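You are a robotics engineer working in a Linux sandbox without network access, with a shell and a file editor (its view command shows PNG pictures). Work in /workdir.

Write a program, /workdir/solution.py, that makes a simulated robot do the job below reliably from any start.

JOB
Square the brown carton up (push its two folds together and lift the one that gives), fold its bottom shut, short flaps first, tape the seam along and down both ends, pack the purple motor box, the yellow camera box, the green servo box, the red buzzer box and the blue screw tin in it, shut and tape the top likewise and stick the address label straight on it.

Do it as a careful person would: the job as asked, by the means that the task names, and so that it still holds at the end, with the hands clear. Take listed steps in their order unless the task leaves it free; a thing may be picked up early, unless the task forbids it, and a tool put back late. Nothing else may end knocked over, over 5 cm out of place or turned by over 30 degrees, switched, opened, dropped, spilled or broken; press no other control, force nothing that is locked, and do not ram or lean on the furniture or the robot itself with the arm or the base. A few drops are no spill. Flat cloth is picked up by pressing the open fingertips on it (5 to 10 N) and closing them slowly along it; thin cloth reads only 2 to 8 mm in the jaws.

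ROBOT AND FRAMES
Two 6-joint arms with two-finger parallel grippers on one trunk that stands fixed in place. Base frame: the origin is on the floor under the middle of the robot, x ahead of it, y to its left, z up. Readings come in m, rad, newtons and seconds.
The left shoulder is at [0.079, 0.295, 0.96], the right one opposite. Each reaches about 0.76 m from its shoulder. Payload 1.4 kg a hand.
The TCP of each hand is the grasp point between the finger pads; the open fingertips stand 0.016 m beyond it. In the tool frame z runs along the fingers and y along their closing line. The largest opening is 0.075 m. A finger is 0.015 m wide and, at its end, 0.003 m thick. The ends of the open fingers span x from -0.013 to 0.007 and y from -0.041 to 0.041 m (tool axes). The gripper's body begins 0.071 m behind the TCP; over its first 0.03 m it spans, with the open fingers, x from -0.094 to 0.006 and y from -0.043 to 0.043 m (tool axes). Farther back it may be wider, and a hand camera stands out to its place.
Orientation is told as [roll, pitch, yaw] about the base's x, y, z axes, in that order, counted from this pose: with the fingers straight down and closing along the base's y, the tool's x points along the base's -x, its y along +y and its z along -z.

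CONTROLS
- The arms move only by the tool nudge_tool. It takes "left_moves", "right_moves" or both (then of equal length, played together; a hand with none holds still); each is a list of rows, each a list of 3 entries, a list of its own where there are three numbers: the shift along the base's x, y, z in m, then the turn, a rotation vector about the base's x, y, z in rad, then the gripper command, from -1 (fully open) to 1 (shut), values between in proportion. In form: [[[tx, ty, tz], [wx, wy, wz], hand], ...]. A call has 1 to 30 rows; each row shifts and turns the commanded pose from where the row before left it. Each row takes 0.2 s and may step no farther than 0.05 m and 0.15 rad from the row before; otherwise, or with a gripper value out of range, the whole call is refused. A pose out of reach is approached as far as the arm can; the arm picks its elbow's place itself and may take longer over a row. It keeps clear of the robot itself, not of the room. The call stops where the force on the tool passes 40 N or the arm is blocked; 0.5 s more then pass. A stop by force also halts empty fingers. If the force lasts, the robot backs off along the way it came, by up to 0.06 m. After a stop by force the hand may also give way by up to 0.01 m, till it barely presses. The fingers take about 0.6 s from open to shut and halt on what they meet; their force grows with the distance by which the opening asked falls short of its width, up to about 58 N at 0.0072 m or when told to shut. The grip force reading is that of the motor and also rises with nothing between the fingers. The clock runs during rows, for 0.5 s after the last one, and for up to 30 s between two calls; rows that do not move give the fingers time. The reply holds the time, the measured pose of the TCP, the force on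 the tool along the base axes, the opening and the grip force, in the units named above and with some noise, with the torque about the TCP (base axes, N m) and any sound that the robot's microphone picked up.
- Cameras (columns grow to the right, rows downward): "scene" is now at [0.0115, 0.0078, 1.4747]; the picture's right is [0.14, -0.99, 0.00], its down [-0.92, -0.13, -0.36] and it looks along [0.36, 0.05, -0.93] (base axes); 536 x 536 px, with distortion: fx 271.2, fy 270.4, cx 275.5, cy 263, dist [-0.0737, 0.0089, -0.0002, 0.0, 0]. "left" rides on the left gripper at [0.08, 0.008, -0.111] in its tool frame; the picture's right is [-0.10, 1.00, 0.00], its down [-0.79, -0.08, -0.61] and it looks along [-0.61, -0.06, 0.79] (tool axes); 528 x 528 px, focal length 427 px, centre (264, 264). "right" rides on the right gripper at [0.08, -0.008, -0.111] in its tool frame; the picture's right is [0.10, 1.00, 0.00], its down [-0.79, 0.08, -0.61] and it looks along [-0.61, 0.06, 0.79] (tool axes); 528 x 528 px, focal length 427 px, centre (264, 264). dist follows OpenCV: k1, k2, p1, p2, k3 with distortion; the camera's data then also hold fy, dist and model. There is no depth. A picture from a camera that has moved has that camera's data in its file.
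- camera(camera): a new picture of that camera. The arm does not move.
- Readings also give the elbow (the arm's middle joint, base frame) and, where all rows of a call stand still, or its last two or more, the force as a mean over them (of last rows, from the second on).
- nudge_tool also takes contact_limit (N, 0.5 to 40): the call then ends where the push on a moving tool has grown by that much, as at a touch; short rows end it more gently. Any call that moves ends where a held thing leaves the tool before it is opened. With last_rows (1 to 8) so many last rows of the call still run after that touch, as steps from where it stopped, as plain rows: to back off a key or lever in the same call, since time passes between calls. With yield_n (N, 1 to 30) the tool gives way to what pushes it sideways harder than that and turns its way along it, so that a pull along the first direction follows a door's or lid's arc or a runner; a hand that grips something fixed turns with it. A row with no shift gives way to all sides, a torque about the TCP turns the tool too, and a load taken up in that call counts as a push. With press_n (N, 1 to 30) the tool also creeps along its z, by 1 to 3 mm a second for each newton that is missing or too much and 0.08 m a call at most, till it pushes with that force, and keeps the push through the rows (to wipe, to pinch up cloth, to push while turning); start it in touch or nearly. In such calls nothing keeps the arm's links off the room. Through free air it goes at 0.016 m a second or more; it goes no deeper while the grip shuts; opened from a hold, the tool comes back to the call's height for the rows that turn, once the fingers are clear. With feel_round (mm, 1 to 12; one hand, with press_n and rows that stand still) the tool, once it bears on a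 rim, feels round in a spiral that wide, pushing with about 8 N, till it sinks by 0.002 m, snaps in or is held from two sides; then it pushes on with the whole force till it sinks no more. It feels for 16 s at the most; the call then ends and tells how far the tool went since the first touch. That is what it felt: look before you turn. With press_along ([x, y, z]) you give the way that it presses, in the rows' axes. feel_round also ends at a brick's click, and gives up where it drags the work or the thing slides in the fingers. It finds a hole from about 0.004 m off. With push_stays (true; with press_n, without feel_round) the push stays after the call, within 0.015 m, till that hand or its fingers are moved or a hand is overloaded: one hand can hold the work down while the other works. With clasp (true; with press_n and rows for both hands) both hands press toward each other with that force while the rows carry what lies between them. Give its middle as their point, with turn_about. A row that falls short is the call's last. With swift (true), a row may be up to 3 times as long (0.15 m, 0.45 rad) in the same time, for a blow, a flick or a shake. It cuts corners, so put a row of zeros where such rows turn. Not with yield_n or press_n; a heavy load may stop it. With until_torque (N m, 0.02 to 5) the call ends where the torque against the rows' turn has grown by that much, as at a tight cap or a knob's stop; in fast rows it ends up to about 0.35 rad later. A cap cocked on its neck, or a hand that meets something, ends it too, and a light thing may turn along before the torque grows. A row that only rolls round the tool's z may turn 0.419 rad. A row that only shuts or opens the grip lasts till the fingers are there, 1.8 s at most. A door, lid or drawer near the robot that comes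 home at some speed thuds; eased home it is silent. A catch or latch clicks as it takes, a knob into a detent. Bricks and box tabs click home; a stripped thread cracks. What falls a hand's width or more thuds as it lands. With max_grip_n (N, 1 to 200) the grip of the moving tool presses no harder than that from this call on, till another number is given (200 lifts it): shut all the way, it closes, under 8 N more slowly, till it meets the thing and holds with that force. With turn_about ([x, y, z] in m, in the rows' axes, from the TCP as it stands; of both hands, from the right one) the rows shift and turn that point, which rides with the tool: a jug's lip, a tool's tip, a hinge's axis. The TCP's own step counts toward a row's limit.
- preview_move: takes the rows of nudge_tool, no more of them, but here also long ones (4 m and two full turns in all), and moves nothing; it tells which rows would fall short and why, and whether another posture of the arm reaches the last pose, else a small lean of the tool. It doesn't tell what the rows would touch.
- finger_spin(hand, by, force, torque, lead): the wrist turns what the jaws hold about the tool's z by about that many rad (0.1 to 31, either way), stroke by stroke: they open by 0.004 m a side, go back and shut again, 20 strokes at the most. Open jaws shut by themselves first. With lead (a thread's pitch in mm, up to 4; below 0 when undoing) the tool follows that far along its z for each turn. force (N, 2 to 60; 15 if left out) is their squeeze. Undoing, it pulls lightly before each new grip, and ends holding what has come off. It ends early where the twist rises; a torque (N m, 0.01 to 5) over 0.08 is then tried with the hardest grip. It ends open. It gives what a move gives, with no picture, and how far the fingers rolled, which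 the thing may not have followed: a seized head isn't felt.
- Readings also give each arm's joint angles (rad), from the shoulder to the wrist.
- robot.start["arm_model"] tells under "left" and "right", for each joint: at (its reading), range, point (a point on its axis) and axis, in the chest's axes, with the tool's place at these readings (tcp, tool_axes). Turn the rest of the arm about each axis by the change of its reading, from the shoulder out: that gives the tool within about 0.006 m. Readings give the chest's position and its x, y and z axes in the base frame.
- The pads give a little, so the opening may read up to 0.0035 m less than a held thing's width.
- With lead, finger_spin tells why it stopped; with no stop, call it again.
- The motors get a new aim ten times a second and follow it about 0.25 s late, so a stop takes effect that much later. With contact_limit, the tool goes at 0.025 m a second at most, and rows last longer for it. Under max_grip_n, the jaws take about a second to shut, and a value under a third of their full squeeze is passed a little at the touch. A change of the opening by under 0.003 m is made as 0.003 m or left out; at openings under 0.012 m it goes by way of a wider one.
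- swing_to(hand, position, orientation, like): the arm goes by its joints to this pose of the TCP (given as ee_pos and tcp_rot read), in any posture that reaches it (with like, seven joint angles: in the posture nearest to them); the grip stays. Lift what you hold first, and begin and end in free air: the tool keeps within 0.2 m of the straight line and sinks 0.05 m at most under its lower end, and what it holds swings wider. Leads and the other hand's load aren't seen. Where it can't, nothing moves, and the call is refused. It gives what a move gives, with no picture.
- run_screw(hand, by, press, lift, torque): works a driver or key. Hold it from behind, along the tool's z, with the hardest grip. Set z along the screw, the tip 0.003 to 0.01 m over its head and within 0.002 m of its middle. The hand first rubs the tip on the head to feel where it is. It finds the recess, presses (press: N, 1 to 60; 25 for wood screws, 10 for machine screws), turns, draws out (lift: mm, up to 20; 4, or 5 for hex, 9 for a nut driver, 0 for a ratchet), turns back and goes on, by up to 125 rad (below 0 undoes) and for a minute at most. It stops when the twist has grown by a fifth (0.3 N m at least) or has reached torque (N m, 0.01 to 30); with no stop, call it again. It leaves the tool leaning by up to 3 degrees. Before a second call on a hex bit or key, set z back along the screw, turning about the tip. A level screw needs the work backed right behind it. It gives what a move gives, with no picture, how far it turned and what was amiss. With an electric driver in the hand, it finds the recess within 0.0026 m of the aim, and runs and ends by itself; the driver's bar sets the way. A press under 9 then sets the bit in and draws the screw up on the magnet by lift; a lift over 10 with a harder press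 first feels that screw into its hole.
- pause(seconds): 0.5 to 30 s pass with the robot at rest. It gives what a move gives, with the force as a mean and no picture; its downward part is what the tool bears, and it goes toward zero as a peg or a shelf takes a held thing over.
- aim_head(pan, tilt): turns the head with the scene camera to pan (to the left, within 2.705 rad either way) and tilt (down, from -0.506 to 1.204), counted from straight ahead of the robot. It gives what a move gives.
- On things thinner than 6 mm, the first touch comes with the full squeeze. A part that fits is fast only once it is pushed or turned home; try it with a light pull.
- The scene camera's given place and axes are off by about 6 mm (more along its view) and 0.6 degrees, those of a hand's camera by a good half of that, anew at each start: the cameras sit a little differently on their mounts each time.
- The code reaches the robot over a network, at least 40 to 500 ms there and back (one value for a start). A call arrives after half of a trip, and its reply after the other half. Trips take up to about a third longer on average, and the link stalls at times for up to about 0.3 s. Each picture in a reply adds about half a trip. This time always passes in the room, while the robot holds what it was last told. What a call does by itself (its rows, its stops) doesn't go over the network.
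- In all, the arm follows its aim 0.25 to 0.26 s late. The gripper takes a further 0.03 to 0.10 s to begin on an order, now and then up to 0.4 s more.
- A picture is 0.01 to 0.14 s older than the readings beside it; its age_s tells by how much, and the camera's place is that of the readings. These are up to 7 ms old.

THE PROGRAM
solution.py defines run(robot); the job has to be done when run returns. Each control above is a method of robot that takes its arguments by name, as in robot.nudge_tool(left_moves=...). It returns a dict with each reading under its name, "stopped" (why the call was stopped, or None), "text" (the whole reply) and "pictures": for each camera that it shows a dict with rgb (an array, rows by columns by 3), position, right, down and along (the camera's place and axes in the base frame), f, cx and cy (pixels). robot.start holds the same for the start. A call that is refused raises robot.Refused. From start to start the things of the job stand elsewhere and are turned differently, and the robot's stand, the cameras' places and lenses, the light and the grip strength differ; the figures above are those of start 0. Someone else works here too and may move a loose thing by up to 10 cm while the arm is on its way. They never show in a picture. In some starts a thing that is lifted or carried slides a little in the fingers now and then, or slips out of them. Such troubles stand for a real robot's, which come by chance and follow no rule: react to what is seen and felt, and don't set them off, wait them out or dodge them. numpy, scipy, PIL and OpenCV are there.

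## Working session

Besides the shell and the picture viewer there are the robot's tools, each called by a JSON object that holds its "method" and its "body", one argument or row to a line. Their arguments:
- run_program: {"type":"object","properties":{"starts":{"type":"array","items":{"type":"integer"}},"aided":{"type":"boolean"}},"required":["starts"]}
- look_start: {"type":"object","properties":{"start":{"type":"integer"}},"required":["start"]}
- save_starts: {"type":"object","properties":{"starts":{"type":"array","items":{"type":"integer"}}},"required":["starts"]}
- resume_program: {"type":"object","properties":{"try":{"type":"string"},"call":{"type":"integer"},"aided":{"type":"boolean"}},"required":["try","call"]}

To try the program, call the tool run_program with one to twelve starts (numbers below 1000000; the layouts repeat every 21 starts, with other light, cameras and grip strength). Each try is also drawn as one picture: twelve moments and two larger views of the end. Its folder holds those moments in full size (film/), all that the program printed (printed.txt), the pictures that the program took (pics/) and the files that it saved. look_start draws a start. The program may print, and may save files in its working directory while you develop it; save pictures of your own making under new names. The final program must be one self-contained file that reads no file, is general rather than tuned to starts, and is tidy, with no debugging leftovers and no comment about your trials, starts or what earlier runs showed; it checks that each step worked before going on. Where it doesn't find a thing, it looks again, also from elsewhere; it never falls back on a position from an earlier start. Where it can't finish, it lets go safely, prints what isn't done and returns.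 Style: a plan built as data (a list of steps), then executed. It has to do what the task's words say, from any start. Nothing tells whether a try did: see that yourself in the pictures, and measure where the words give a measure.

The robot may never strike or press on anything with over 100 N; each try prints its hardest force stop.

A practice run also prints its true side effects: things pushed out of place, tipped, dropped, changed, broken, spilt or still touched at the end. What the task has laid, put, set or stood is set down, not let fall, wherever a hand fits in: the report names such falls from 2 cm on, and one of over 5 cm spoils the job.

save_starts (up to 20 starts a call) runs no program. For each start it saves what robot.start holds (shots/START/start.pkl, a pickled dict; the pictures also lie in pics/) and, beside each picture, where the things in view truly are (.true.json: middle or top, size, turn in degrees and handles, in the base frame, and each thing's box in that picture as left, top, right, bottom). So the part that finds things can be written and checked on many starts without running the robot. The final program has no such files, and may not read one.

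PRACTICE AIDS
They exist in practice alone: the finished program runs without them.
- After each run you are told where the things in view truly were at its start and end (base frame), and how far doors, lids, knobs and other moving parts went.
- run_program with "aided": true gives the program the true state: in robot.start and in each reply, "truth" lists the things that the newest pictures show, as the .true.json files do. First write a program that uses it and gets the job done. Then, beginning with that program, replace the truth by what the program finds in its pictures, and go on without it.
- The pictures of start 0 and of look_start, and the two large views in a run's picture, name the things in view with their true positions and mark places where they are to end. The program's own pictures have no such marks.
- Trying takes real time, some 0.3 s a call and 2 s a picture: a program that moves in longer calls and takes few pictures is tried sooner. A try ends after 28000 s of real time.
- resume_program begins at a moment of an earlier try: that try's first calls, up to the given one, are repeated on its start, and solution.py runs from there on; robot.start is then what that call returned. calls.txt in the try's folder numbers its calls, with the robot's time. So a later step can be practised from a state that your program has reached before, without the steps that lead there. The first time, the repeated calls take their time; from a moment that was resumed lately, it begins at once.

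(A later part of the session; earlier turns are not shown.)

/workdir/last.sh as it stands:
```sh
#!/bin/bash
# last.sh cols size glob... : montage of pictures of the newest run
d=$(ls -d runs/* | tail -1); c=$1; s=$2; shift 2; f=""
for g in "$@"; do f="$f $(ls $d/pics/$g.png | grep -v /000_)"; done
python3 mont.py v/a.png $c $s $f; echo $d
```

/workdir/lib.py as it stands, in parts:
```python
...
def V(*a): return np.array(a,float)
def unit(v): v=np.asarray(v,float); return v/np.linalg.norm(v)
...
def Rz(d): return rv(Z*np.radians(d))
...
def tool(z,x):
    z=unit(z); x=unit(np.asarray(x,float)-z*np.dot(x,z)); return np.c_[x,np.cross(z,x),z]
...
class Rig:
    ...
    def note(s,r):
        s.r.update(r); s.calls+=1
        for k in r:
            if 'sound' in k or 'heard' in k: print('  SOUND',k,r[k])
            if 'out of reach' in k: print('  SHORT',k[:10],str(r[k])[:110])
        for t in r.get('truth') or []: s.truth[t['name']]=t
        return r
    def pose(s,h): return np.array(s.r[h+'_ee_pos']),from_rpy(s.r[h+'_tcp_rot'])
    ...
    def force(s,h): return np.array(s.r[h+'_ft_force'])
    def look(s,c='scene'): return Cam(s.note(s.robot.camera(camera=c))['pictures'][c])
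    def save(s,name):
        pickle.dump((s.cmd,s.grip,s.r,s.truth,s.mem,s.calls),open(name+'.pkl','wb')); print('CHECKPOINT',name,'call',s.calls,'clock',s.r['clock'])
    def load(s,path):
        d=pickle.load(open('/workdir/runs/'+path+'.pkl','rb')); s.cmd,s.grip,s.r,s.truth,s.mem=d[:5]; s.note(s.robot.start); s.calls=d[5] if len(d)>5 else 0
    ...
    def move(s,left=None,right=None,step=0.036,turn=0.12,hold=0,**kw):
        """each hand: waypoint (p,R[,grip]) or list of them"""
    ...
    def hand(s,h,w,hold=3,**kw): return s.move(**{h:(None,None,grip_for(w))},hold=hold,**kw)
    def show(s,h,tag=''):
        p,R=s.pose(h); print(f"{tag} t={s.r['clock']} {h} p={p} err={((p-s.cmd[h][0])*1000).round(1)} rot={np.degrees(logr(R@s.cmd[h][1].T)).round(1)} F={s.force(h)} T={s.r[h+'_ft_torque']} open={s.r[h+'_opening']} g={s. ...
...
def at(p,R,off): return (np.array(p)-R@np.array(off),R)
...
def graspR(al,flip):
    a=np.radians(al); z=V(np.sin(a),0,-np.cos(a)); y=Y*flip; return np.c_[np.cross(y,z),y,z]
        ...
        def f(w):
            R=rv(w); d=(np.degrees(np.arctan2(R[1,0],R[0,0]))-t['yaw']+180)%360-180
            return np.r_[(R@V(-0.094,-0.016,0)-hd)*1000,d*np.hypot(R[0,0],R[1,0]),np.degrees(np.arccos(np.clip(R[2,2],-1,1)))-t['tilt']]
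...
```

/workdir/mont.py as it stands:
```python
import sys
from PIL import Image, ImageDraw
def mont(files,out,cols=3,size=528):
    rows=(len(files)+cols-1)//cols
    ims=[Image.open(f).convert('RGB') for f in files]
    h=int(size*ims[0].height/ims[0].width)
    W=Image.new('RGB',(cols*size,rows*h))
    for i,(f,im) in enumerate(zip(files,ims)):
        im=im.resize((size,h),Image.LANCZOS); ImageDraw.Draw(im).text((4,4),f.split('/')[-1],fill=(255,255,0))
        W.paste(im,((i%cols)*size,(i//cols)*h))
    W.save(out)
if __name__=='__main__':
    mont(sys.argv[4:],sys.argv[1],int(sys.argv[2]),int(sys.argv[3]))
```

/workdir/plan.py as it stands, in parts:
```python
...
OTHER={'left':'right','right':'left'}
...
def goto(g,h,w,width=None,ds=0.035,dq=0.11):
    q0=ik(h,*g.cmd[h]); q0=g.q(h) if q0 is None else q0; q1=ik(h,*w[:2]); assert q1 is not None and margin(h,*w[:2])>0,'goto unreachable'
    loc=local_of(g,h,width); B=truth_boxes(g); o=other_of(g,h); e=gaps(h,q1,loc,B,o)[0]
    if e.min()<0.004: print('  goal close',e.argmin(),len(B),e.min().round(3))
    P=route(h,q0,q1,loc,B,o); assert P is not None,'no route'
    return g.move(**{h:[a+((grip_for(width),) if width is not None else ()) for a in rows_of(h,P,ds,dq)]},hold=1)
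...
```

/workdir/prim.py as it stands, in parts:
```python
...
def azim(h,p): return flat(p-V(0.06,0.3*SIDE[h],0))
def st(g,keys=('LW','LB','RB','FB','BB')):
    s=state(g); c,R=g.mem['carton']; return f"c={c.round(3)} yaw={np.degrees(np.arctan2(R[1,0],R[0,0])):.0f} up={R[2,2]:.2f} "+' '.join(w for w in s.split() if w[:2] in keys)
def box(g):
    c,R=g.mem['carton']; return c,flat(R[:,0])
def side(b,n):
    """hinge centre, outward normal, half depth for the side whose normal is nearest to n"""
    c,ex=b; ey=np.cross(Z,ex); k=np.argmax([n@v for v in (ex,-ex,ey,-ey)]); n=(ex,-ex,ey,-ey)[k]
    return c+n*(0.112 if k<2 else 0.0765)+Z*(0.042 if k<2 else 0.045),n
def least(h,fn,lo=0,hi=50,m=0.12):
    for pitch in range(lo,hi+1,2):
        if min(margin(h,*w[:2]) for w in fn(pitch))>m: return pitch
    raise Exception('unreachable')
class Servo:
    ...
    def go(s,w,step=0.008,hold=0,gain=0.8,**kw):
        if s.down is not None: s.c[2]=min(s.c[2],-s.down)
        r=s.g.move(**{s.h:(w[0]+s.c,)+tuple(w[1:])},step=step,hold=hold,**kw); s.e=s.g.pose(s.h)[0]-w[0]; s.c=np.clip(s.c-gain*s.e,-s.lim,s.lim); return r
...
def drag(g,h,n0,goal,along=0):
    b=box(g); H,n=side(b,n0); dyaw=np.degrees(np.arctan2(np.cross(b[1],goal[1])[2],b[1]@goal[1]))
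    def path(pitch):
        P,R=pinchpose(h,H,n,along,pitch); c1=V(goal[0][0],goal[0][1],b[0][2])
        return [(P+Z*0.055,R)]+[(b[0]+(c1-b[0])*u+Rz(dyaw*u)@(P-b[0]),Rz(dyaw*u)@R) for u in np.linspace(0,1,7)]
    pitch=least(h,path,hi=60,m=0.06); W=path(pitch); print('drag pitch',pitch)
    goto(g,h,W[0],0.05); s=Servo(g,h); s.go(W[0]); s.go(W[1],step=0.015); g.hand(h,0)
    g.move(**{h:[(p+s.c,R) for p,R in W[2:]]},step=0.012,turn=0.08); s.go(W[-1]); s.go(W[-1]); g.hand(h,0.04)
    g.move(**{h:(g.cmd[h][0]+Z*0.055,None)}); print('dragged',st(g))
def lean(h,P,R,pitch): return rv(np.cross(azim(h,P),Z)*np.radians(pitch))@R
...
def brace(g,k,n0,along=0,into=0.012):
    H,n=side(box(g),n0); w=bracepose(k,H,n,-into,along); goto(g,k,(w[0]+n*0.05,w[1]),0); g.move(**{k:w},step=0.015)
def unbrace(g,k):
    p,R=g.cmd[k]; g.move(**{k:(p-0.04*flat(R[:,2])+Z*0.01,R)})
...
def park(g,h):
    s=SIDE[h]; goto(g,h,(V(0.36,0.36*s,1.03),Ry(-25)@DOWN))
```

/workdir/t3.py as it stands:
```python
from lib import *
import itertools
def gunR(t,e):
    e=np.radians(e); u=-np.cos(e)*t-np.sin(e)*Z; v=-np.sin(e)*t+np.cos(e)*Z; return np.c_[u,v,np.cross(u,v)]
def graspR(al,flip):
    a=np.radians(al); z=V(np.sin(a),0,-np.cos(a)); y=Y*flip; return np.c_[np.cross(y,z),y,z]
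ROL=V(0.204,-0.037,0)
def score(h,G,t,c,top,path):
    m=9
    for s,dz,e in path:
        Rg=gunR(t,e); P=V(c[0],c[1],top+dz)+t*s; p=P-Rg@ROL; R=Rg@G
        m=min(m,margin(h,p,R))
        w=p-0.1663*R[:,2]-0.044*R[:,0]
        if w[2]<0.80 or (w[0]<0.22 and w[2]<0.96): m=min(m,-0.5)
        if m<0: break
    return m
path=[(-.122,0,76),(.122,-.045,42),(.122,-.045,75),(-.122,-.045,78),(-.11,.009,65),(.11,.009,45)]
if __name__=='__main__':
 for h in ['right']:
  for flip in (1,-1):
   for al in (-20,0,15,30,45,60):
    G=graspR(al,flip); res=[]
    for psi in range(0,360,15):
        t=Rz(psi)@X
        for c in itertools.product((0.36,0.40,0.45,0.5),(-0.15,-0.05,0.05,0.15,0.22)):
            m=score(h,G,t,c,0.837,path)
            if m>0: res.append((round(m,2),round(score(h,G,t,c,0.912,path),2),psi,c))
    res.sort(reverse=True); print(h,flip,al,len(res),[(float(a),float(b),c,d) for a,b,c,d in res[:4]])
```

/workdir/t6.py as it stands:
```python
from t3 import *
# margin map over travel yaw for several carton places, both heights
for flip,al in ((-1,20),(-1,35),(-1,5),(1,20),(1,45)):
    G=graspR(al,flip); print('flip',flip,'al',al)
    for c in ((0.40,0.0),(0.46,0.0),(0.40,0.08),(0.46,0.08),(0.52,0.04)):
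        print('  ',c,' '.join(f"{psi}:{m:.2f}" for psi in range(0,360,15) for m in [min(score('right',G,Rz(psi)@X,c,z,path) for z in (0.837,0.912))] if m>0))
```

{"method": "resume_program", "body": {
  "try": "035_start4",
  "call": 86,
  "aided": true
}}

```text
start 4: the program ran to its end; ended at 181 s after 70 calls; force stops 0; side effects: none; picture: runs/047_start4/film.png
truly, at the start (base frame, m): brown carton middle [0.453, 0.122, 0.742], turned -90.0 degrees; purple motor box middle [0.457, 0.342, 0.764], turned 11.0 degrees; brown carton inside top [0.414, 0.122, 0.818], turned -90.0 degrees; yellow camera box middle [0.638, -0.199, 0.758], turned -35.0 degrees; green servo box middle [0.503, -0.2, 0.757], turned -158.0 degrees; red buzzer box middle [0.374, 0.324, 0.753], turned 97.0 degrees; blue screw tin middle [0.631, -0.108, 0.756], turned -2.0 degrees; address label middle [0.608, 0.371, 0.815], turned -114.0 degrees; brown carton left bottom flap middle [0.373, 0.157, 0.748], turned to 0.0 degrees (shut 90.0, open 0.0); brown carton front bottom flap middle [0.37, 0.122, 0.742], turned to 0.0 degrees (shut 90.0, open 0.0); brown carton left wall middle [0.453, 0.157, 0.748], turned to 2.0 degrees (shut 90.0, open 0.0); brown carton left top flap middle [0.533, 0.158, 0.748], turned to 0.0 degrees (shut 90.0, open 0.0); red tape gun middle [0.534, -0.318, 0.769], turned 3.0 degrees; brown carton front top flap middle [0.537, 0.122, 0.742], turned to 0.0 degrees (shut 90.0, open 0.0); brown carton back bottom flap middle [0.37, -0.028, 0.751], turned to 0.0 degrees (shut 90.0, open 0.0); brown carton back wall middle [0.454, -0.028, 0.751], turned to 178.0 degrees (shut 90.0, open 0.0)
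truly, at the end (base frame, m): brown carton middle [0.389, 0.015, 0.861], turned -86.0 degrees; purple motor box middle [0.457, 0.342, 0.764], turned 11.0 degrees; brown carton inside top [0.466, 0.02, 0.901], turned -86.0 degrees; yellow camera box middle [0.638, -0.199, 0.758], turned -35.0 degrees; green servo box middle [0.503, -0.2, 0.757], turned -158.0 degrees; red buzzer box middle [0.374, 0.324, 0.753], turned 97.0 degrees; blue screw tin middle [0.631, -0.108, 0.756], turned -2.0 degrees; address label middle [0.608, 0.371, 0.815], turned -114.0 degrees; brown carton right bottom flap middle [0.472, -0.054, 0.901], turned to 93.6 degrees (shut 90.0, open 0.0); brown carton right wall middle [0.474, -0.092, 0.861], turned to 89.1 degrees (shut 90.0, open 0.0); brown carton left bottom flap middle [0.46, 0.093, 0.902], turned to 92.1 degrees (shut 90.0, open 0.0); brown carton front bottom flap middle [0.39, 0.015, 0.945], turned to 1.3 degrees (shut 90.0, open 0.0); brown carton back bottom flap middle [0.547, 0.024, 0.945], turned to -6.3 degrees (shut 90.0, open 0.0); brown carton back wall middle [0.543, 0.024, 0.861], turned to 90.9 degrees (shut 90.0, open 0.0); brown carton right top flap middle [0.474, -0.092, 0.782], turned to -0.0 degrees (shut 90.0, open 0.0); brown carton front top flap middle [0.39, 0.015, 0.778], turned to 1.4 degrees (shut 90.0, open 0.0)
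truly, parts that move: brown carton left bottom flap turns from 90 (shut) to 0 (open) degrees: 0 at the start, 0 to 172 on the way, 92.1 at the end; brown carton front bottom flap turns from 90 (shut) to 0 (open) degrees: 0 at the start, 0 to 2.5 on the way, 1.3 at the end; brown carton left wall turns from 90 (shut) to 0 (open) degrees: 2 at the start, 2 to 92 on the way, 89.1 at the end; brown carton left top flap turns from 90 (shut) to 0 (open) degrees: 0 at the start, 0 to 1.3 on the way, 1.1 at the end; brown carton front top flap turns from 90 (shut) to 0 (open) degrees: 0 at the start, 0 to 1.4 on the way, 1.4 at the end; brown carton back bottom flap turns from 90 (shut) to 0 (open) degrees: 0 at the start, -6.4 to 0 on the way, -6.3 at the end; brown carton back wall turns from 90 (shut) to 0 (open) degrees: 178 at the start, 88.7 to 178 on the way, 90.9 at the end; brown carton right bottom flap turns from 90 (shut) to 0 (open) degrees: -0 at the start, -0 to 172 on the way, 93.6 at the end
c=[0.474 0.135 0.861] yaw=90 up=-1.00 LW=86 BB=-4 LB=0 RB=-0 FB=0
drag pitch 14
dragged c=[0.453 0.025 0.861] yaw=90 up=-1.00 LW=88 FB=2 RB=-0 LB=0 BB=-4
CHECKPOINT a call 98 clock 123.1
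braced c=[0.453 0.03  0.861] yaw=90 up=-1.00 RB=-0 FB=2 LB=0 BB=-4
30 [-5.7  6.8  1.4] [-2.  4.  2.] [ 4. -7. -2.] c=[0.453 0.03  0.861] yaw=90 up=-1.00 LW=87 LB=20 RB=-0 FB=1 BB=-4
60 [-0.8  3.1  5.3] [0. 0. 1.] [ 5. -7. -4.] c=[0.455 0.029 0.861] yaw=90 up=-1.00 LW=88 LB=56 RB=-0 FB=1 BB=-4
90 [4.2 1.2 9.9] [ 0. -1.  1.] [ 5. -5. -4.] c=[0.455 0.029 0.862] yaw=90 up=-1.00 LW=88 LB=89 RB=-0 FB=1 BB=-5
  STOPPED stopped in row 2 (left hand): the held thing left the tool; the commanded pose is now the measu
squeezed 0.0053 c=[0.463 0.034 0.865] yaw=91 up=-1.00 LW=88 LB=172 RB=-0 FB=1
creased c=[0.463 0.034 0.861] yaw=91 up=-1.00 LW=88 LB=93 RB=0 FB=1 BB=-6
CHECKPOINT b call 127 clock 152.6
braced c=[0.464 0.025 0.861] yaw=92 up=-1.00 LW=88 LB=93 RB=0 FB=1
30 [-6.6 -7.   0.6] [-1. -6. -1.] [ 2. 10. -2.] c=[0.466 0.026 0.861] yaw=93 up=-1.00 LW=87 RB=16 LB=92 FB=1 BB=-6
60 [-6.5 -9.4  0.8] [-2. -2.  1.] [ 2. 14. -3.] c=[0.467 0.029 0.861] yaw=94 up=-1.00 LW=88 RB=56 LB=92 FB=1 BB=-6
90 [-6.7 -4.7  1.8] [-3.  2.  2.] [ 1.  5. -2.] c=[0.466 0.029 0.862] yaw=92 up=-1.00 LW=91 RB=94 LB=92 FB=1 BB=-6
  STOPPED stopped in row 2 (right hand): the held thing left the tool; the commanded pose is now the meas
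squeezed 0.0056 c=[0.467 0.024 0.863] yaw=94 up=-1.00 LW=89 RB=172 LB=92 FB=1
creased c=[0.466 0.019 0.861] yaw=94 up=-1.00 LW=89 RB=94 LB=92 FB=1 BB=-6
CHECKPOINT c call 156 clock 181.3
```

```bash
cd /workdir
cat >> prim.py <<'E'
def longflap(g,h,n0,r=0.058,dwell=0):
    brace(g,OTHER[h],-n0); print('braced',st(g)); H,n=side(box(g),n0); m=np.cross(n,Z); m=m*np.sign(m@azim(h,H))
    def J(inb,z):
        P=H-n*inb+Z*z; f=lambda p:at(P,lean(h,P,tool(-Z,-m),p),V(-0.003,0,0.016)); return f(least(h,lambda p:[f(p)],m=0.08))
    def A(a,gap=0): a=np.radians(a); return J(r*np.sin(a)-(0.005+gap)*np.cos(a),r*np.cos(a)+(0.002+gap)*np.sin(a))
    goto(g,h,J(-0.035,r),0); s=Servo(g,h,lim=0.022); s.go(J(-0.02,r))
    for a in range(0,91,10):
        s.go(A(a))
        if a%30==0 and a: print(a,g.force(h),(s.e*1000).round(),(s.c*1000).round(),st(g))
    s.go(A(95)); print(95,g.force(h),(s.e*1000).round(),(s.c*1000).round(),st(g))
    if dwell: g.note(g.robot.pause(seconds=dwell))
    g.move(**{h:[A(70,0.01),A(50,0.015),J(0.03,0.08)]}); print('folded',st(g)); unbrace(g,OTHER[h])
GUN=np.array([(u,-0.016,0,0.02) for u in(-0.14,-0.11,-0.08,-0.05)]+[(0.036+0.03*np.cos(a),0.008+0.03*np.sin(a),0,0.034) for a in np.arange(6)*np.pi/3]+[(u,v,w,0.014) for u,v in((0.144,-0.053),(0.134,-0.035),(0.11,-0.04)) for w in(-0.016,0.016)])
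def hold_gun(g,G,gp):
    g.mem['gun_held']=True; g.mem['load']={'right':np.c_[(GUN[:,:3]-gp)@G,GUN[:,3]]}; g.mem.update(G=G,gp=gp)
def drop_gun(g): g.mem['gun_held']=False; g.mem['load']={}
def take_gun(g):
    h='right'; g.look(); t=g.truth['red tape gun']; c=np.array(t['centre']); Rg=Rz(t['yaw']); g.mem['gun_home']=(c,Rg)
    gp=V(-0.062,-0.016,-0.002); G=graspR(20,1); P=c+Rg@gp
    goto(g,h,(P+Z*0.07,Rg@G),0.06); s=Servo(g,h); s.go((P+Z*0.05,Rg@G),step=0.02); s.go((P,Rg@G),step=0.02); g.hand(h,0); hold_gun(g,G,gp)
    Rg=Rz(73); c=V(0.48,-0.325,0.769)-Rg@V(0.036,0.008,0); P2=c+Rg@gp
    g.move(right=[(P+Z*0.09,None),(P2+Z*0.09,Rg@G)]); g.move(right=[(P2+Z*0.004,Rg@G)],hold=2,step=0.015)
    g.hand(h,0.06); drop_gun(g); g.move(right=(P2+Z*0.12,None)); g.look(); t=g.truth['red tape gun']
    c=np.array(t['centre']); Rg=Rz(t['yaw']); G=graspR(20,-1); gp=V(-0.058,-0.016,-0.004); P=c+Rg@gp
    goto(g,h,(P+Z*0.07,Rg@G),0.06); s=Servo(g,h); s.go((P+Z*0.05,Rg@G),step=0.02); s.go((P,Rg@G),step=0.02); g.hand(h,0); hold_gun(g,G,gp)
    g.move(right=(P+Z*0.12,None),step=0.02); g.show(h)
E
cat > solution.py <<'E'
import sys; sys.path.insert(0,'/workdir')
from prim import *
def run(robot):
    g=Rig(robot); g.load('047_start4/c'); park(g,'right'); print(st(g))
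    drag(g,'left',-X,(V(0.48,0.0),Rz(150)@X)); g.save('a')
    n=Rz(60)@X
    longflap(g,'left',n,dwell=10); g.save('b')
    longflap(g,'right',-n,dwell=10); g.save('c')
    park(g,'left'); park(g,'right'); take_gun(g); print(st(g)); g.save('d')
E
```

```text
(no output)
```

{"method": "resume_program", "body": {
  "try": "047_start4",
  "call": 156,
  "aided": true
}}

```text
start 4: the program crashed; ended at 240 s after 39 calls; force stops 0; side effects: pc carton front bottom is still touched; pc carton back bottom is still touched; picture: runs/048_start4/film.png
truly, at the start (base frame, m): brown carton middle [0.453, 0.122, 0.742], turned -90.0 degrees; purple motor box middle [0.457, 0.342, 0.764], turned 11.0 degrees; brown carton inside top [0.414, 0.122, 0.818], turned -90.0 degrees; yellow camera box middle [0.638, -0.199, 0.758], turned -35.0 degrees; green servo box middle [0.503, -0.2, 0.757], turned -158.0 degrees; red buzzer box middle [0.374, 0.324, 0.753], turned 97.0 degrees; blue screw tin middle [0.631, -0.108, 0.756], turned -2.0 degrees; address label middle [0.608, 0.371, 0.815], turned -114.0 degrees; brown carton left bottom flap middle [0.373, 0.157, 0.748], turned to 0.0 degrees (shut 90.0, open 0.0); brown carton front bottom flap middle [0.37, 0.122, 0.742], turned to 0.0 degrees (shut 90.0, open 0.0); brown carton left wall middle [0.453, 0.157, 0.748], turned to 2.0 degrees (shut 90.0, open 0.0); brown carton left top flap middle [0.533, 0.158, 0.748], turned to 0.0 degrees (shut 90.0, open 0.0); red tape gun middle [0.534, -0.318, 0.769], turned 3.0 degrees; brown carton front top flap middle [0.537, 0.122, 0.742], turned to 0.0 degrees (shut 90.0, open 0.0); brown carton back bottom flap middle [0.37, -0.028, 0.751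], turned to 0.0 degrees (shut 90.0, open 0.0); brown carton back wall middle [0.454, -0.028, 0.751], turned to 178.0 degrees (shut 90.0, open 0.0)
truly, at the end (base frame, m): brown carton middle [0.595, 0.173, 0.838], turned -20.0 degrees; purple motor box middle [0.457, 0.342, 0.764], turned 11.0 degrees; brown carton inside top [0.611, 0.218, 0.911], turned -20.0 degrees; yellow camera box middle [0.638, -0.199, 0.758], turned -35.0 degrees; green servo box middle [0.503, -0.2, 0.757], turned -158.0 degrees; red buzzer box middle [0.374, 0.324, 0.753], turned 97.0 degrees; blue screw tin middle [0.631, -0.108, 0.756], turned -2.0 degrees; address label middle [0.608, 0.371, 0.815], turned -114.0 degrees; brown carton front bottom flap middle [0.593, 0.171, 0.911], turned to 60.6 degrees (shut 90.0, open 0.0); brown carton left bottom flap middle [0.539, 0.246, 0.911], turned to 91.7 degrees (shut 90.0, open 0.0); brown carton right bottom flap middle [0.676, 0.191, 0.911], turned to 92.5 degrees (shut 90.0, open 0.0); brown carton back bottom flap middle [0.625, 0.279, 0.992], turned to -28.3 degrees (shut 90.0, open 0.0); brown carton back wall middle [0.634, 0.301, 0.914], turned to 87.5 degrees (shut 90.0, open 0.0); brown carton left wall middle [0.51, 0.276, 0.875], turned to 92.5 degrees (shut 90.0, open 0.0); brown carton right wall middle [0.72, 0.198, 0.878], turned to 92.5 degrees (shut 90.0, open 0.0); brown carton front top flap middle [0.613, 0.218, 0.77], turned to 12.7 degrees (shut 90.0, open 0.0)
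truly, parts that move: brown carton left bottom flap turns from 90 (shut) to 0 (open) degrees: 0 at the start, 0 to 172 on the way, 91.7 at the end; brown carton front bottom flap turns from 90 (shut) to 0 (open) degrees: 0 at the start, -2.3 to 60.6 on the way, 60.6 at the end; brown carton left wall turns from 90 (shut) to 0 (open) degrees: 2 at the start, 2 to 92.5 on the way, 92.5 at the end; brown carton left top flap turns from 90 (shut) to 0 (open) degrees: 0 at the start, -1 to 66.3 on the way, 66.3 at the end; brown carton front top flap turns from 90 (shut) to 0 (open) degrees: 0 at the start, -8.3 to 13.8 on the way, 12.7 at the end; brown carton back bottom flap turns from 90 (shut) to 0 (open) degrees: 0 at the start, -28.3 to 0 on the way, -28.3 at the end; brown carton back wall turns from 90 (shut) to 0 (open) degrees: 178 at the start, 87.5 to 178 on the way, 87.5 at the end; brown carton right bottom flap turns from 90 (shut) to 0 (open) degrees: -0 at the start, -0 to 172 on the way, 92.5 at the end
c=[0.466 0.019 0.861] yaw=94 up=-1.00 LW=89 LB=92 FB=1 BB=-6
drag pitch 26
  SHORT left hand  row 2 (row 2: the arm can't take that pose from this posture; short by 0.029 m and 0.0 rad)
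dragged c=[0.494 0.001 0.861] yaw=149 up=-1.00 LW=87 FB=-0 LB=92 RB=93 BB=-6
CHECKPOINT a call 168 clock 201.9
  goal close 21 21 -0.008
  SHORT right hand row 4 (row 4: the arm would meet the other arm; short by 0.012 m and 0.0 rad)
braced c=[0.494 0.001 0.861] yaw=149 up=-1.00 LW=87 FB=-0 LB=92 RB=93 BB=-6
  goal close 19 21 -0.005
30 [-2.  -1.6 21.2] [-0. -7.  2.] [-16.  14. -22.] c=[0.563 0.111 0.869] yaw=151 up=-0.98 LW=90 FB=12 LB=92 RB=93 BB=-6
60 [ 2.8 -4.2  5.8] [-3. 11. -8.] [-15.  13. -11.] c=[0.556 0.112 0.877] yaw=148 up=-0.78 LW=90 FB=39 LB=92 RB=93 BB=-6
90 [-5.1  1.1  4.1] [-0.  1. -1.] [-13.   7.  -8.] c=[0.55  0.092 0.876] yaw=148 up=-0.61 LW=89 FB=52 LB=92 BB=-6 RB=93
95 [-2.2 -0.8  7.8] [-3.  1.  1.] [-11.   6.  -9.] c=[0.549 0.091 0.873] yaw=148 up=-0.61 LW=88 FB=52 LB=92 BB=-7 RB=93
folded c=[0.57  0.119 0.899] yaw=151 up=-0.96 LW=87 FB=16 LB=92 RB=93 BB=-6
CHECKPOINT b call 192 clock 234.1
braced c=[0.615 0.237 0.876] yaw=160 up=-0.87 LW=92 FB=61 LB=92 RB=92 BB=-28
Traceback (most recent call last):
  File "solution.py", line 8, in run
    longflap(g,'right',-n,dwell=10); g.save('c')
    ~~~~~~~~^^^^^^^^^^^^^^^^^^^^^^^
  File "/workdir/prim.py", line 67, in longflap
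    goto(g,h,J(-0.035,r),0); s=Servo(g,h,lim=0.022); s.go(J(-0.02,r))
             ~^^^^^^^^^^
  File "/workdir/prim.py", line 65, in J
    P=H-n*inb+Z*z; f=lambda p:at(P,lean(h,P,tool(-Z,-m),p),V(-0.003,0,0.016)); return f(least(h,lambda p:[f(p)],m=0.08))
                                                                                        ~~~~~^^^^^^^^^^^^^^^^^^^^^^^^^^
  File "/workdir/prim.py", line 15, in least
    raise Exception('unreachable')
Exception: unreachable
```

```bash
cd /workdir && python - <<'E'
s=open('plan.py').read()
s=s.replace("    if e.min()<0.004: print('  goal close',e.argmin(),len(B),e.min().round(3))","    if e.min()<0.004: print('  goal close',e.argmin(),len(B),e.min().round(3)); assert e.min()>-0.004")
open('plan.py','w').write(s)
s=open('prim.py').read()
s=s.replace("g.move(**{h:(g.cmd[h][0]+Z*0.055,None)}); print('dragged',st(g))","g.move(**{h:(g.cmd[h][0]-g.cmd[h][1][:,2]*0.055,None)}); print('dragged',st(g))")
s=s.replace("    brace(g,OTHER[h],-n0); print('braced'","    park(g,h); brace(g,OTHER[h],-n0); print('braced'")
open('prim.py','w').write(s)
E
sed -i 's/V(0.48,0.0)/V(0.47,0.0)/' solution.py
```

```text
(no output)
```

{"method": "resume_program", "body": {
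  "try": "047_start4",
  "call": 156,
  "aided": true
}}

```text
start 4: the program crashed; ended at 210 s after 16 calls; force stops 0; side effects: pc carton is still touched; picture: runs/049_start4/film.png
truly, at the start (base frame, m): brown carton middle [0.453, 0.122, 0.742], turned -90.0 degrees; purple motor box middle [0.457, 0.342, 0.764], turned 11.0 degrees; brown carton inside top [0.414, 0.122, 0.818], turned -90.0 degrees; yellow camera box middle [0.638, -0.199, 0.758], turned -35.0 degrees; green servo box middle [0.503, -0.2, 0.757], turned -158.0 degrees; red buzzer box middle [0.374, 0.324, 0.753], turned 97.0 degrees; blue screw tin middle [0.631, -0.108, 0.756], turned -2.0 degrees; address label middle [0.608, 0.371, 0.815], turned -114.0 degrees; brown carton left bottom flap middle [0.373, 0.157, 0.748], turned to 0.0 degrees (shut 90.0, open 0.0); brown carton front bottom flap middle [0.37, 0.122, 0.742], turned to 0.0 degrees (shut 90.0, open 0.0); brown carton left wall middle [0.453, 0.157, 0.748], turned to 2.0 degrees (shut 90.0, open 0.0); brown carton left top flap middle [0.533, 0.158, 0.748], turned to 0.0 degrees (shut 90.0, open 0.0); red tape gun middle [0.534, -0.318, 0.769], turned 3.0 degrees; brown carton front top flap middle [0.537, 0.122, 0.742], turned to 0.0 degrees (shut 90.0, open 0.0); brown carton back bottom flap middle [0.37, -0.028, 0.751], turned to 0.0 degrees (shut 90.0, open 0.0); brown carton back wall middle [0.454, -0.028, 0.751], turned to 178.0 degrees (shut 90.0, open 0.0)
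truly, at the end (base frame, m): brown carton middle [0.448, -0.058, 0.861], turned -29.0 degrees; purple motor box middle [0.457, 0.342, 0.764], turned 11.0 degrees; brown carton inside top [0.485, 0.009, 0.901], turned -29.0 degrees; yellow camera box middle [0.638, -0.199, 0.758], turned -35.0 degrees; green servo box middle [0.503, -0.2, 0.757], turned -158.0 degrees; red buzzer box middle [0.374, 0.324, 0.753], turned 97.0 degrees; blue screw tin middle [0.631, -0.108, 0.756], turned -2.0 degrees; address label middle [0.608, 0.371, 0.815], turned -114.0 degrees; brown carton front bottom flap middle [0.448, -0.058, 0.945], turned to -0.4 degrees (shut 90.0, open 0.0); brown carton front top flap middle [0.448, -0.058, 0.778], turned to 0.8 degrees (shut 90.0, open 0.0); brown carton left bottom flap middle [0.423, 0.042, 0.902], turned to 92.1 degrees (shut 90.0, open 0.0); brown carton right bottom flap middle [0.553, -0.027, 0.901], turned to 93.4 degrees (shut 90.0, open 0.0); brown carton left wall middle [0.391, 0.062, 0.861], turned to 87.4 degrees (shut 90.0, open 0.0); brown carton right wall middle [0.586, -0.047, 0.861], turned to 87.4 degrees (shut 90.0, open 0.0); brown carton back wall middle [0.529, 0.073, 0.861], turned to 92.6 degrees (shut 90.0, open 0.0); brown carton left top flap middle [0.391, 0.062, 0.782], turned to 1.1 degrees (shut 90.0, open 0.0)
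truly, parts that move: brown carton left bottom flap turns from 90 (shut) to 0 (open) degrees: 0 at the start, 0 to 92.1 on the way, 92.1 at the end; brown carton front bottom flap turns from 90 (shut) to 0 (open) degrees: 0 at the start, -1.4 to 1.6 on the way, -0.4 at the end; brown carton left wall turns from 90 (shut) to 0 (open) degrees: 2 at the start, 2 to 89.1 on the way, 87.4 at the end; brown carton left top flap turns from 90 (shut) to 0 (open) degrees: 0 at the start, 0 to 1.1 on the way, 1.1 at the end; brown carton front top flap turns from 90 (shut) to 0 (open) degrees: 0 at the start, 0 to 1.4 on the way, 0.8 at the end; brown carton back bottom flap turns from 90 (shut) to 0 (open) degrees: 0 at the start, -6.3 to 0 on the way, -6.3 at the end; brown carton back wall turns from 90 (shut) to 0 (open) degrees: 178 at the start, 90.9 to 178 on the way, 92.6 at the end; brown carton right bottom flap turns from 90 (shut) to 0 (open) degrees: 93.6 at the start, 93.4 to 93.6 on the way, 93.4 at the end
c=[0.466 0.019 0.861] yaw=94 up=-1.00 LW=89 LB=92 FB=1 BB=-6
drag pitch 24
dragged c=[0.484 0.001 0.861] yaw=150 up=-1.00 LW=87 FB=-0 LB=92 RB=94 BB=-6
CHECKPOINT a call 168 clock 201.6
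braced c=[0.488 0.007 0.861] yaw=150 up=-1.00 LW=87 FB=-0 LB=92 RB=93
  goal close 19 21 -0.006
Traceback (most recent call last):
  File "solution.py", line 7, in run
    longflap(g,'left',n,dwell=10); g.save('b')
    ~~~~~~~~^^^^^^^^^^^^^^^^^^^^^
  File "/workdir/prim.py", line 67, in longflap
    goto(g,h,J(-0.035,r),0); s=Servo(g,h,lim=0.022); s.go(J(-0.02,r))
    ~~~~^^^^^^^^^^^^^^^^^^^
  File "/workdir/plan.py", line 95, in goto
    if e.min()<0.004: print('  goal close',e.argmin(),len(B),e.min().round(3)); assert e.min()>-0.004
                                                                                       ^^^^^^^^^^^^^^
AssertionError
```

```bash
cd /workdir && python - <<'E'
s=open('prim.py').read()
s=s.replace("f=lambda p:at(P,lean(h,P,tool(-Z,-m),p),V(-0.003,0,0.016)); return f(least(h,lambda p:[f(p)],m=0.08))","d=unit(azim(h,H)-0.7*n); f=lambda p:at(P,tool(-Z+d*np.tan(np.radians(p)),-m),V(-0.003,0,0.016)); return f(least(h,lambda p:[f(p)],lo=16,hi=60,m=0.08))")
open('prim.py','w').write(s)
E
cat > solution.py <<'E'
import sys; sys.path.insert(0,'/workdir')
from prim import *
def run(robot):
    g=Rig(robot); g.load('049_start4/a')
    n=Rz(60)@X
    longflap(g,'left',n,dwell=10); g.save('b')
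    longflap(g,'right',-n,dwell=10); g.save('c')
    park(g,'left'); park(g,'right'); take_gun(g); print(st(g)); g.save('d')
E
```

```text
(no output)
```

{"method": "resume_program", "body": {
  "try": "049_start4",
  "call": 168,
  "aided": true
}}

```text
start 4: the program ran to its end; ended at 306 s after 68 calls; force stops 0; side effects: pc gun is still touched; picture: runs/050_start4/film.png
truly, at the start (base frame, m): brown carton middle [0.453, 0.122, 0.742], turned -90.0 degrees; purple motor box middle [0.457, 0.342, 0.764], turned 11.0 degrees; brown carton inside top [0.414, 0.122, 0.818], turned -90.0 degrees; yellow camera box middle [0.638, -0.199, 0.758], turned -35.0 degrees; green servo box middle [0.503, -0.2, 0.757], turned -158.0 degrees; red buzzer box middle [0.374, 0.324, 0.753], turned 97.0 degrees; blue screw tin middle [0.631, -0.108, 0.756], turned -2.0 degrees; address label middle [0.608, 0.371, 0.815], turned -114.0 degrees; brown carton left bottom flap middle [0.373, 0.157, 0.748], turned to 0.0 degrees (shut 90.0, open 0.0); brown carton front bottom flap middle [0.37, 0.122, 0.742], turned to 0.0 degrees (shut 90.0, open 0.0); brown carton left wall middle [0.453, 0.157, 0.748], turned to 2.0 degrees (shut 90.0, open 0.0); brown carton left top flap middle [0.533, 0.158, 0.748], turned to 0.0 degrees (shut 90.0, open 0.0); red tape gun middle [0.534, -0.318, 0.769], turned 3.0 degrees; brown carton front top flap middle [0.537, 0.122, 0.742], turned to 0.0 degrees (shut 90.0, open 0.0); brown carton back bottom flap middle [0.37, -0.028, 0.751], turned to 0.0 degrees (shut 90.0, open 0.0); brown carton back wall middle [0.454, -0.028, 0.751], turned to 178.0 degrees (shut 90.0, open 0.0)
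truly, at the end (base frame, m): brown carton middle [0.443, -0.115, 0.861], turned -21.0 degrees; purple motor box middle [0.457, 0.342, 0.764], turned 11.0 degrees; brown carton inside top [0.471, -0.044, 0.901], turned -21.0 degrees; yellow camera box middle [0.638, -0.199, 0.758], turned -35.0 degrees; green servo box middle [0.503, -0.2, 0.757], turned -158.0 degrees; red buzzer box middle [0.374, 0.324, 0.753], turned 97.0 degrees; address label middle [0.608, 0.371, 0.815], turned -114.0 degrees; red tape gun middle [0.475, -0.369, 0.876], turned 76.0 degrees; brown carton front bottom flap middle [0.444, -0.112, 0.945], turned to 5.9 degrees (shut 90.0, open 0.0); white plug middle [0.784, -0.502, 0.745], turned -90.0 degrees; brown carton right wall middle [0.578, -0.085, 0.861], turned to 87.4 degrees (shut 90.0, open 0.0); white plug middle [0.784, -0.558, 0.745], turned -90.0 degrees; brown carton right bottom flap middle [0.543, -0.07, 0.901], turned to 92.7 degrees (shut 90.0, open 0.0); brown carton right top flap middle [0.577, -0.085, 0.781], turned to 1.3 degrees (shut 90.0, open 0.0); label feeder middle [0.632, 0.36, 0.777], turned -114.0 degrees; brown carton back bottom flap middle [0.503, 0.021, 0.945], turned to 7.7 degrees (shut 90.0, open 0.0)
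truly, parts that move: brown carton left bottom flap turns from 90 (shut) to 0 (open) degrees: 0 at the start, 0 to 92.1 on the way, 91.8 at the end; brown carton front bottom flap turns from 90 (shut) to 0 (open) degrees: 0 at the start, -1.4 to 16.6 on the way, 5.9 at the end; brown carton left wall turns from 90 (shut) to 0 (open) degrees: 2 at the start, 2 to 89.1 on the way, 87.4 at the end; brown carton left top flap turns from 90 (shut) to 0 (open) degrees: 0 at the start, 0 to 1.1 on the way, 0.2 at the end; brown carton front top flap turns from 90 (shut) to 0 (open) degrees: 0 at the start, 0 to 13.8 on the way, 6.5 at the end; brown carton back bottom flap turns from 90 (shut) to 0 (open) degrees: 0 at the start, -6.3 to 19.2 on the way, 7.7 at the end; brown carton back wall turns from 90 (shut) to 0 (open) degrees: 178 at the start, 90.9 to 178 on the way, 92.6 at the end; brown carton right bottom flap turns from 90 (shut) to 0 (open) degrees: 93.6 at the start, 92.7 to 93.6 on the way, 92.7 at the end
braced c=[0.487 0.007 0.861] yaw=150 up=-1.00 LW=87 FB=-0 LB=92 RB=93
  goal close 19 21 -0.0
30 [9.8 1.  4.3] [-1.  7. -4.] [ -6. -12.   3.] c=[0.484 0.002 0.87 ] yaw=150 up=-0.99 LW=87 BB=-1 FB=-0 LB=92 RB=93
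60 [-1.6 13.9  5.6] [6. 6. 4.] [-21. -22.  -3.] c=[ 0.48  -0.011  0.867] yaw=148 up=-0.99 LW=87 BB=7 FB=3 LB=92 RB=93
90 [ 6.6 15.4 22.2] [-1. 22.  2.] [-21. -22. -11.] c=[ 0.475 -0.012  0.859] yaw=156 up=-1.00 LW=87 BB=17 FB=1 LB=92 RB=93
95 [ 3.3 16.1 13.3] [-0. 22.  4.] [-21. -22. -13.] c=[ 0.474 -0.014  0.859] yaw=155 up=-1.00 LW=87 BB=19 FB=1 LB=92 RB=93
folded c=[0.487 0.004 0.87 ] yaw=151 up=-0.99 LW=87 BB=8 FB=1 LB=92 RB=93
CHECKPOINT b call 193 clock 238.6
braced c=[ 0.484 -0.007  0.861] yaw=155 up=-1.00 LW=87 BB=8 LB=92 RB=93 FB=1
30 [-7.  -6.7 -0.3] [-4. -6. -1.] [ 6.  8. -0.] c=[0.487 0.001 0.864] yaw=155 up=-1.00 LW=87 FB=5 BB=8 LB=92 RB=93
60 [ -8.4 -12.2   5.7] [-6. -9.  2.] [21. 22. -1.] c=[0.493 0.012 0.861] yaw=155 up=-1.00 LW=87 FB=16 BB=8 LB=92 RB=93
90 [ 1.2 -9.3 19. ] [ -8. -16.   2.] [22. 22. -3.] c=[0.499 0.019 0.861] yaw=155 up=-1.00 LW=87 FB=16 BB=8 LB=92 RB=93
95 [ -1.1 -12.4  25.3] [ -9. -16.   6.] [22. 22. -8.] c=[0.498 0.019 0.861] yaw=155 up=-1.00 LW=87 FB=16 BB=8 LB=92 RB=93
folded c=[ 0.488 -0.009  0.878] yaw=158 up=-0.96 LW=87 FB=6 BB=8 LB=92 RB=93
CHECKPOINT c call 218 clock 273.1
 t=306.0 right p=[ 0.4788 -0.4297  0.8756] err=[ 2.4 -6.5 -9.4] rot=[-2.4  0.1  0.2] F=[ 1.1 -1.1 -6.5] T=[-0.27, -0.14, -0.02] open=0.0217 g=54.1
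c=[ 0.474 -0.043  0.862] yaw=158 up=-1.00 FB=6 RB=93
CHECKPOINT d call 236 clock 306.0
```

```bash
cd /workdir
cat >> prim.py <<'E'
def both(g,S,W,step=0.008,gain=0.8,**kw):
    r=g.move(**{h:(W[h][0]+S[h].c,)+tuple(W[h][1:]) for h in W},step=step,**kw)
    for h in W: s=S[h]; s.e=g.pose(h)[0]-W[h][0]; s.c=np.clip(s.c-gain*s.e,-s.lim,s.lim)
    return r
def longpose(h,b,nl,inb,z):
    H,n=side(b,nl*SIDE[h]); m=np.cross(n,Z); m=m*np.sign(m@X); P=H-n*inb+Z*z
    f=lambda p:at(P,tool(-Z-n*0.65+m*np.tan(np.radians(p)),-m),V(-0.003,0,0.016)); return f(least(h,lambda p:[f(p)],hi=60,m=0.1))
def longflaps(g,nl,r=0.058,dwell=0):
    b=box(g); J=lambda inb,z:{h:longpose(h,b,nl,inb,z) for h in SIDE}
    def A(a,gap=0): a=np.radians(a); return J(r*np.sin(a)-(0.004+gap)*np.cos(a),r*np.cos(a)+(0.002+gap)*np.sin(a))
    for h in SIDE: goto(g,h,J(-0.04,r)[h],0)
    S={h:Servo(g,h,lim=0.025) for h in SIDE}; both(g,S,J(-0.02,r))
    for a in range(0,91,10):
        both(g,S,A(a))
        if a%30==0 and a: print(a,*[(g.force(h),(S[h].e*1000).round(),(S[h].c*1000).round()) for h in SIDE],st(g))
    both(g,S,A(94)); print(st(g))
    if dwell: g.note(g.robot.pause(seconds=dwell))
    g.move(**{h:[A(70,0.01)[h],A(50,0.015)[h],J(0.0,0.08)[h]] for h in SIDE}); print('folded',st(g))
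E
cat > solution.py <<'E'
import sys; sys.path.insert(0,'/workdir')
from prim import *
def run(robot):
    g=Rig(robot); g.load('049_start4/a')
    n=Rz(60)@X
    longflaps(g,n,dwell=10); g.save('b')
    park(g,'left'); park(g,'right'); print(st(g)); take_gun(g); print(st(g)); g.save('d')
E
```

```text
(no output)
```

{"method": "resume_program", "body": {
  "try": "049_start4",
  "call": 168,
  "aided": true
}}

```text
start 4: the program ran to its end; ended at 267 s after 40 calls; force stops 0; side effects: pc gun is still touched; picture: runs/051_start4/film.png
truly, at the start (base frame, m): brown carton middle [0.453, 0.122, 0.742], turned -90.0 degrees; purple motor box middle [0.457, 0.342, 0.764], turned 11.0 degrees; brown carton inside top [0.414, 0.122, 0.818], turned -90.0 degrees; yellow camera box middle [0.638, -0.199, 0.758], turned -35.0 degrees; green servo box middle [0.503, -0.2, 0.757], turned -158.0 degrees; red buzzer box middle [0.374, 0.324, 0.753], turned 97.0 degrees; blue screw tin middle [0.631, -0.108, 0.756], turned -2.0 degrees; address label middle [0.608, 0.371, 0.815], turned -114.0 degrees; brown carton left bottom flap middle [0.373, 0.157, 0.748], turned to 0.0 degrees (shut 90.0, open 0.0); brown carton front bottom flap middle [0.37, 0.122, 0.742], turned to 0.0 degrees (shut 90.0, open 0.0); brown carton left wall middle [0.453, 0.157, 0.748], turned to 2.0 degrees (shut 90.0, open 0.0); brown carton left top flap middle [0.533, 0.158, 0.748], turned to 0.0 degrees (shut 90.0, open 0.0); red tape gun middle [0.534, -0.318, 0.769], turned 3.0 degrees; brown carton front top flap middle [0.537, 0.122, 0.742], turned to 0.0 degrees (shut 90.0, open 0.0); brown carton back bottom flap middle [0.37, -0.028, 0.751], turned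 to 0.0 degrees (shut 90.0, open 0.0); brown carton back wall middle [0.454, -0.028, 0.751], turned to 178.0 degrees (shut 90.0, open 0.0)
truly, at the end (base frame, m): brown carton middle [0.471, -0.014, 0.861], turned -29.0 degrees; purple motor box middle [0.457, 0.342, 0.764], turned 11.0 degrees; brown carton inside top [0.509, 0.053, 0.901], turned -29.0 degrees; yellow camera box middle [0.638, -0.199, 0.758], turned -35.0 degrees; green servo box middle [0.503, -0.2, 0.757], turned -158.0 degrees; red buzzer box middle [0.374, 0.324, 0.753], turned 97.0 degrees; blue screw tin middle [0.631, -0.108, 0.756], turned -2.0 degrees; address label middle [0.608, 0.371, 0.815], turned -114.0 degrees; red tape gun middle [0.474, -0.368, 0.876], turned 75.0 degrees; brown carton left wall middle [0.414, 0.106, 0.861], turned to 87.4 degrees (shut 90.0, open 0.0); brown carton left bottom flap middle [0.446, 0.086, 0.902], turned to 92.0 degrees (shut 90.0, open 0.0); brown carton back bottom flap middle [0.554, 0.12, 0.945], turned to -6.3 degrees (shut 90.0, open 0.0); white plug middle [0.784, -0.502, 0.745], turned -90.0 degrees; brown carton back wall middle [0.552, 0.117, 0.861], turned to 92.6 degrees (shut 90.0, open 0.0); white plug middle [0.784, -0.558, 0.745], turned -90.0 degrees; brown carton left top flap middle [0.415, 0.106, 0.782], turned to 1.1 degrees (shut 90.0, open 0.0)
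truly, parts that move: brown carton left bottom flap turns from 90 (shut) to 0 (open) degrees: 0 at the start, 0 to 92.1 on the way, 92 at the end; brown carton front bottom flap turns from 90 (shut) to 0 (open) degrees: 0 at the start, -0.4 to 1.3 on the way, 1.3 at the end; brown carton left wall turns from 90 (shut) to 0 (open) degrees: 2 at the start, 2 to 87.4 on the way, 87.4 at the end; brown carton left top flap turns from 90 (shut) to 0 (open) degrees: 0 at the start, 0 to 1.1 on the way, 1.1 at the end; brown carton front top flap turns from 90 (shut) to 0 (open) degrees: 0 at the start, -1 to 1.1 on the way, -1 at the end; brown carton back bottom flap turns from 90 (shut) to 0 (open) degrees: 0 at the start, -6.6 to 0 on the way, -6.3 at the end; brown carton back wall turns from 90 (shut) to 0 (open) degrees: 178 at the start, 92.6 to 178 on the way, 92.6 at the end; brown carton right bottom flap turns from 90 (shut) to 0 (open) degrees: 93.5 at the start, 93.3 to 93.5 on the way, 93.3 at the end
30 (array([ 9.5, -1.9,  2.5]), array([-4.,  2., -4.]), array([ 1., -3.,  2.])) (array([-6.5, -2.4, -1.7]), array([-1., -1., -1.]), array([ 3.,  1., -1.])) c=[0.495 0.022 0.861] yaw=150 up=-1.00 LW=87 FB=-0 BB=-6 LB=92 RB=93
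60 (array([ 2.1, -0.4,  1.3]), array([ 4., -2.,  4.]), array([-1., -2., -0.])) (array([-5.9, -3.3, -0.6]), array([0., 1., 0.]), array([ 4.,  1., -1.])) c=[0.507 0.042 0.861] yaw=150 up=-1.00 LW=87 FB=1 LB=92 BB=-6 RB=93
90 (array([-5.5,  1.9, -0.6]), array([ 4., -1.,  1.]), array([-1., -2.,  0.])) (array([-1.5, -0.3,  2.8]), array([ 1.,  0., -0.]), array([ 3.,  1., -3.])) c=[0.512 0.051 0.861] yaw=150 up=-1.00 LW=87 FB=1 LB=92 RB=93 BB=-6
c=[0.512 0.051 0.861] yaw=150 up=-1.00 LW=87 FB=1 LB=92 RB=93 BB=-6
folded c=[0.512 0.051 0.861] yaw=150 up=-1.00 LW=87 BB=-6 FB=1 LB=92 RB=93
CHECKPOINT b call 189 clock 232.8
c=[0.511 0.05  0.862] yaw=150 up=-1.00 LW=87 LB=92 BB=-6 FB=1
 t=266.5 right p=[ 0.4781 -0.4303  0.8749] err=[  2.7  -7.1 -10.1] rot=[-2.4 -0.   0.5] F=[ 1.2  0.1 -7.3] T=[-0.29, -0.08, 0.01] open=0.0217 g=53.6
c=[0.512 0.05  0.861] yaw=150 up=-1.00 LW=87 LB=92 BB=-6
CHECKPOINT d call 208 clock 266.5
```

```bash
cd /workdir && ls runs/051_start4/pics | head -20; ./last.sh 4 400 'pics/*scene.png' && sed -n 165,190p runs/051_start4/calls.txt | cut -c1-150
```

```text
203_scene.json
203_scene.png
212_scene.json
212_scene.png
216_scene.json
216_scene.png
220_scene.json
220_scene.png
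222_scene.json
222_scene.png
226_scene.json
226_scene.png
229_scene.json
229_scene.png
230_scene.json
230_scene.png
240_scene.json
240_scene.png
246_scene.json
246_scene.png
runs/051_start4
165 198.6 s nudge_tool
166 200.6 s nudge_tool
167 201.6 s nudge_tool
168 201.7 s camera
169 204.7 s nudge_tool
170 207.1 s nudge_tool
171 208.2 s nudge_tool
172 209.4 s nudge_tool
173 210.5 s nudge_tool
174 211.5 s nudge_tool
175 212.7 s nudge_tool
176 212.8 s camera
177 213.8 s nudge_tool
178 214.8 s nudge_tool
179 216.2 s nudge_tool
180 216.2 s camera
181 217.3 s nudge_tool
182 218.2 s nudge_tool
183 219.2 s nudge_tool
184 219.3 s camera
185 220.2 s nudge_tool
186 220.3 s camera
187 230.9 s pause
188 232.8 s nudge_tool
189 232.8 s camera
190 236.1 s nudge_toolls: cannot access 'runs/051_start4/pics/pics/*scene.png.png': No such file or directory
Traceback (most recent call last):
  File "/workdir/mont.py", line 13, in <module>
    mont(sys.argv[4:],sys.argv[1],int(sys.argv[2]),int(sys.argv[3]))
    ~~~~^^^^^^^^^^^^^^^^^^^^^^^^^^^^^^^^^^^^^^^^^^^^^^^^^^^^^^^^^^^^
  File "/workdir/mont.py", line 6, in mont
    h=int(size*ims[0].height/ims[0].width)
               ~~~^^^
IndexError: list index out of range
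```

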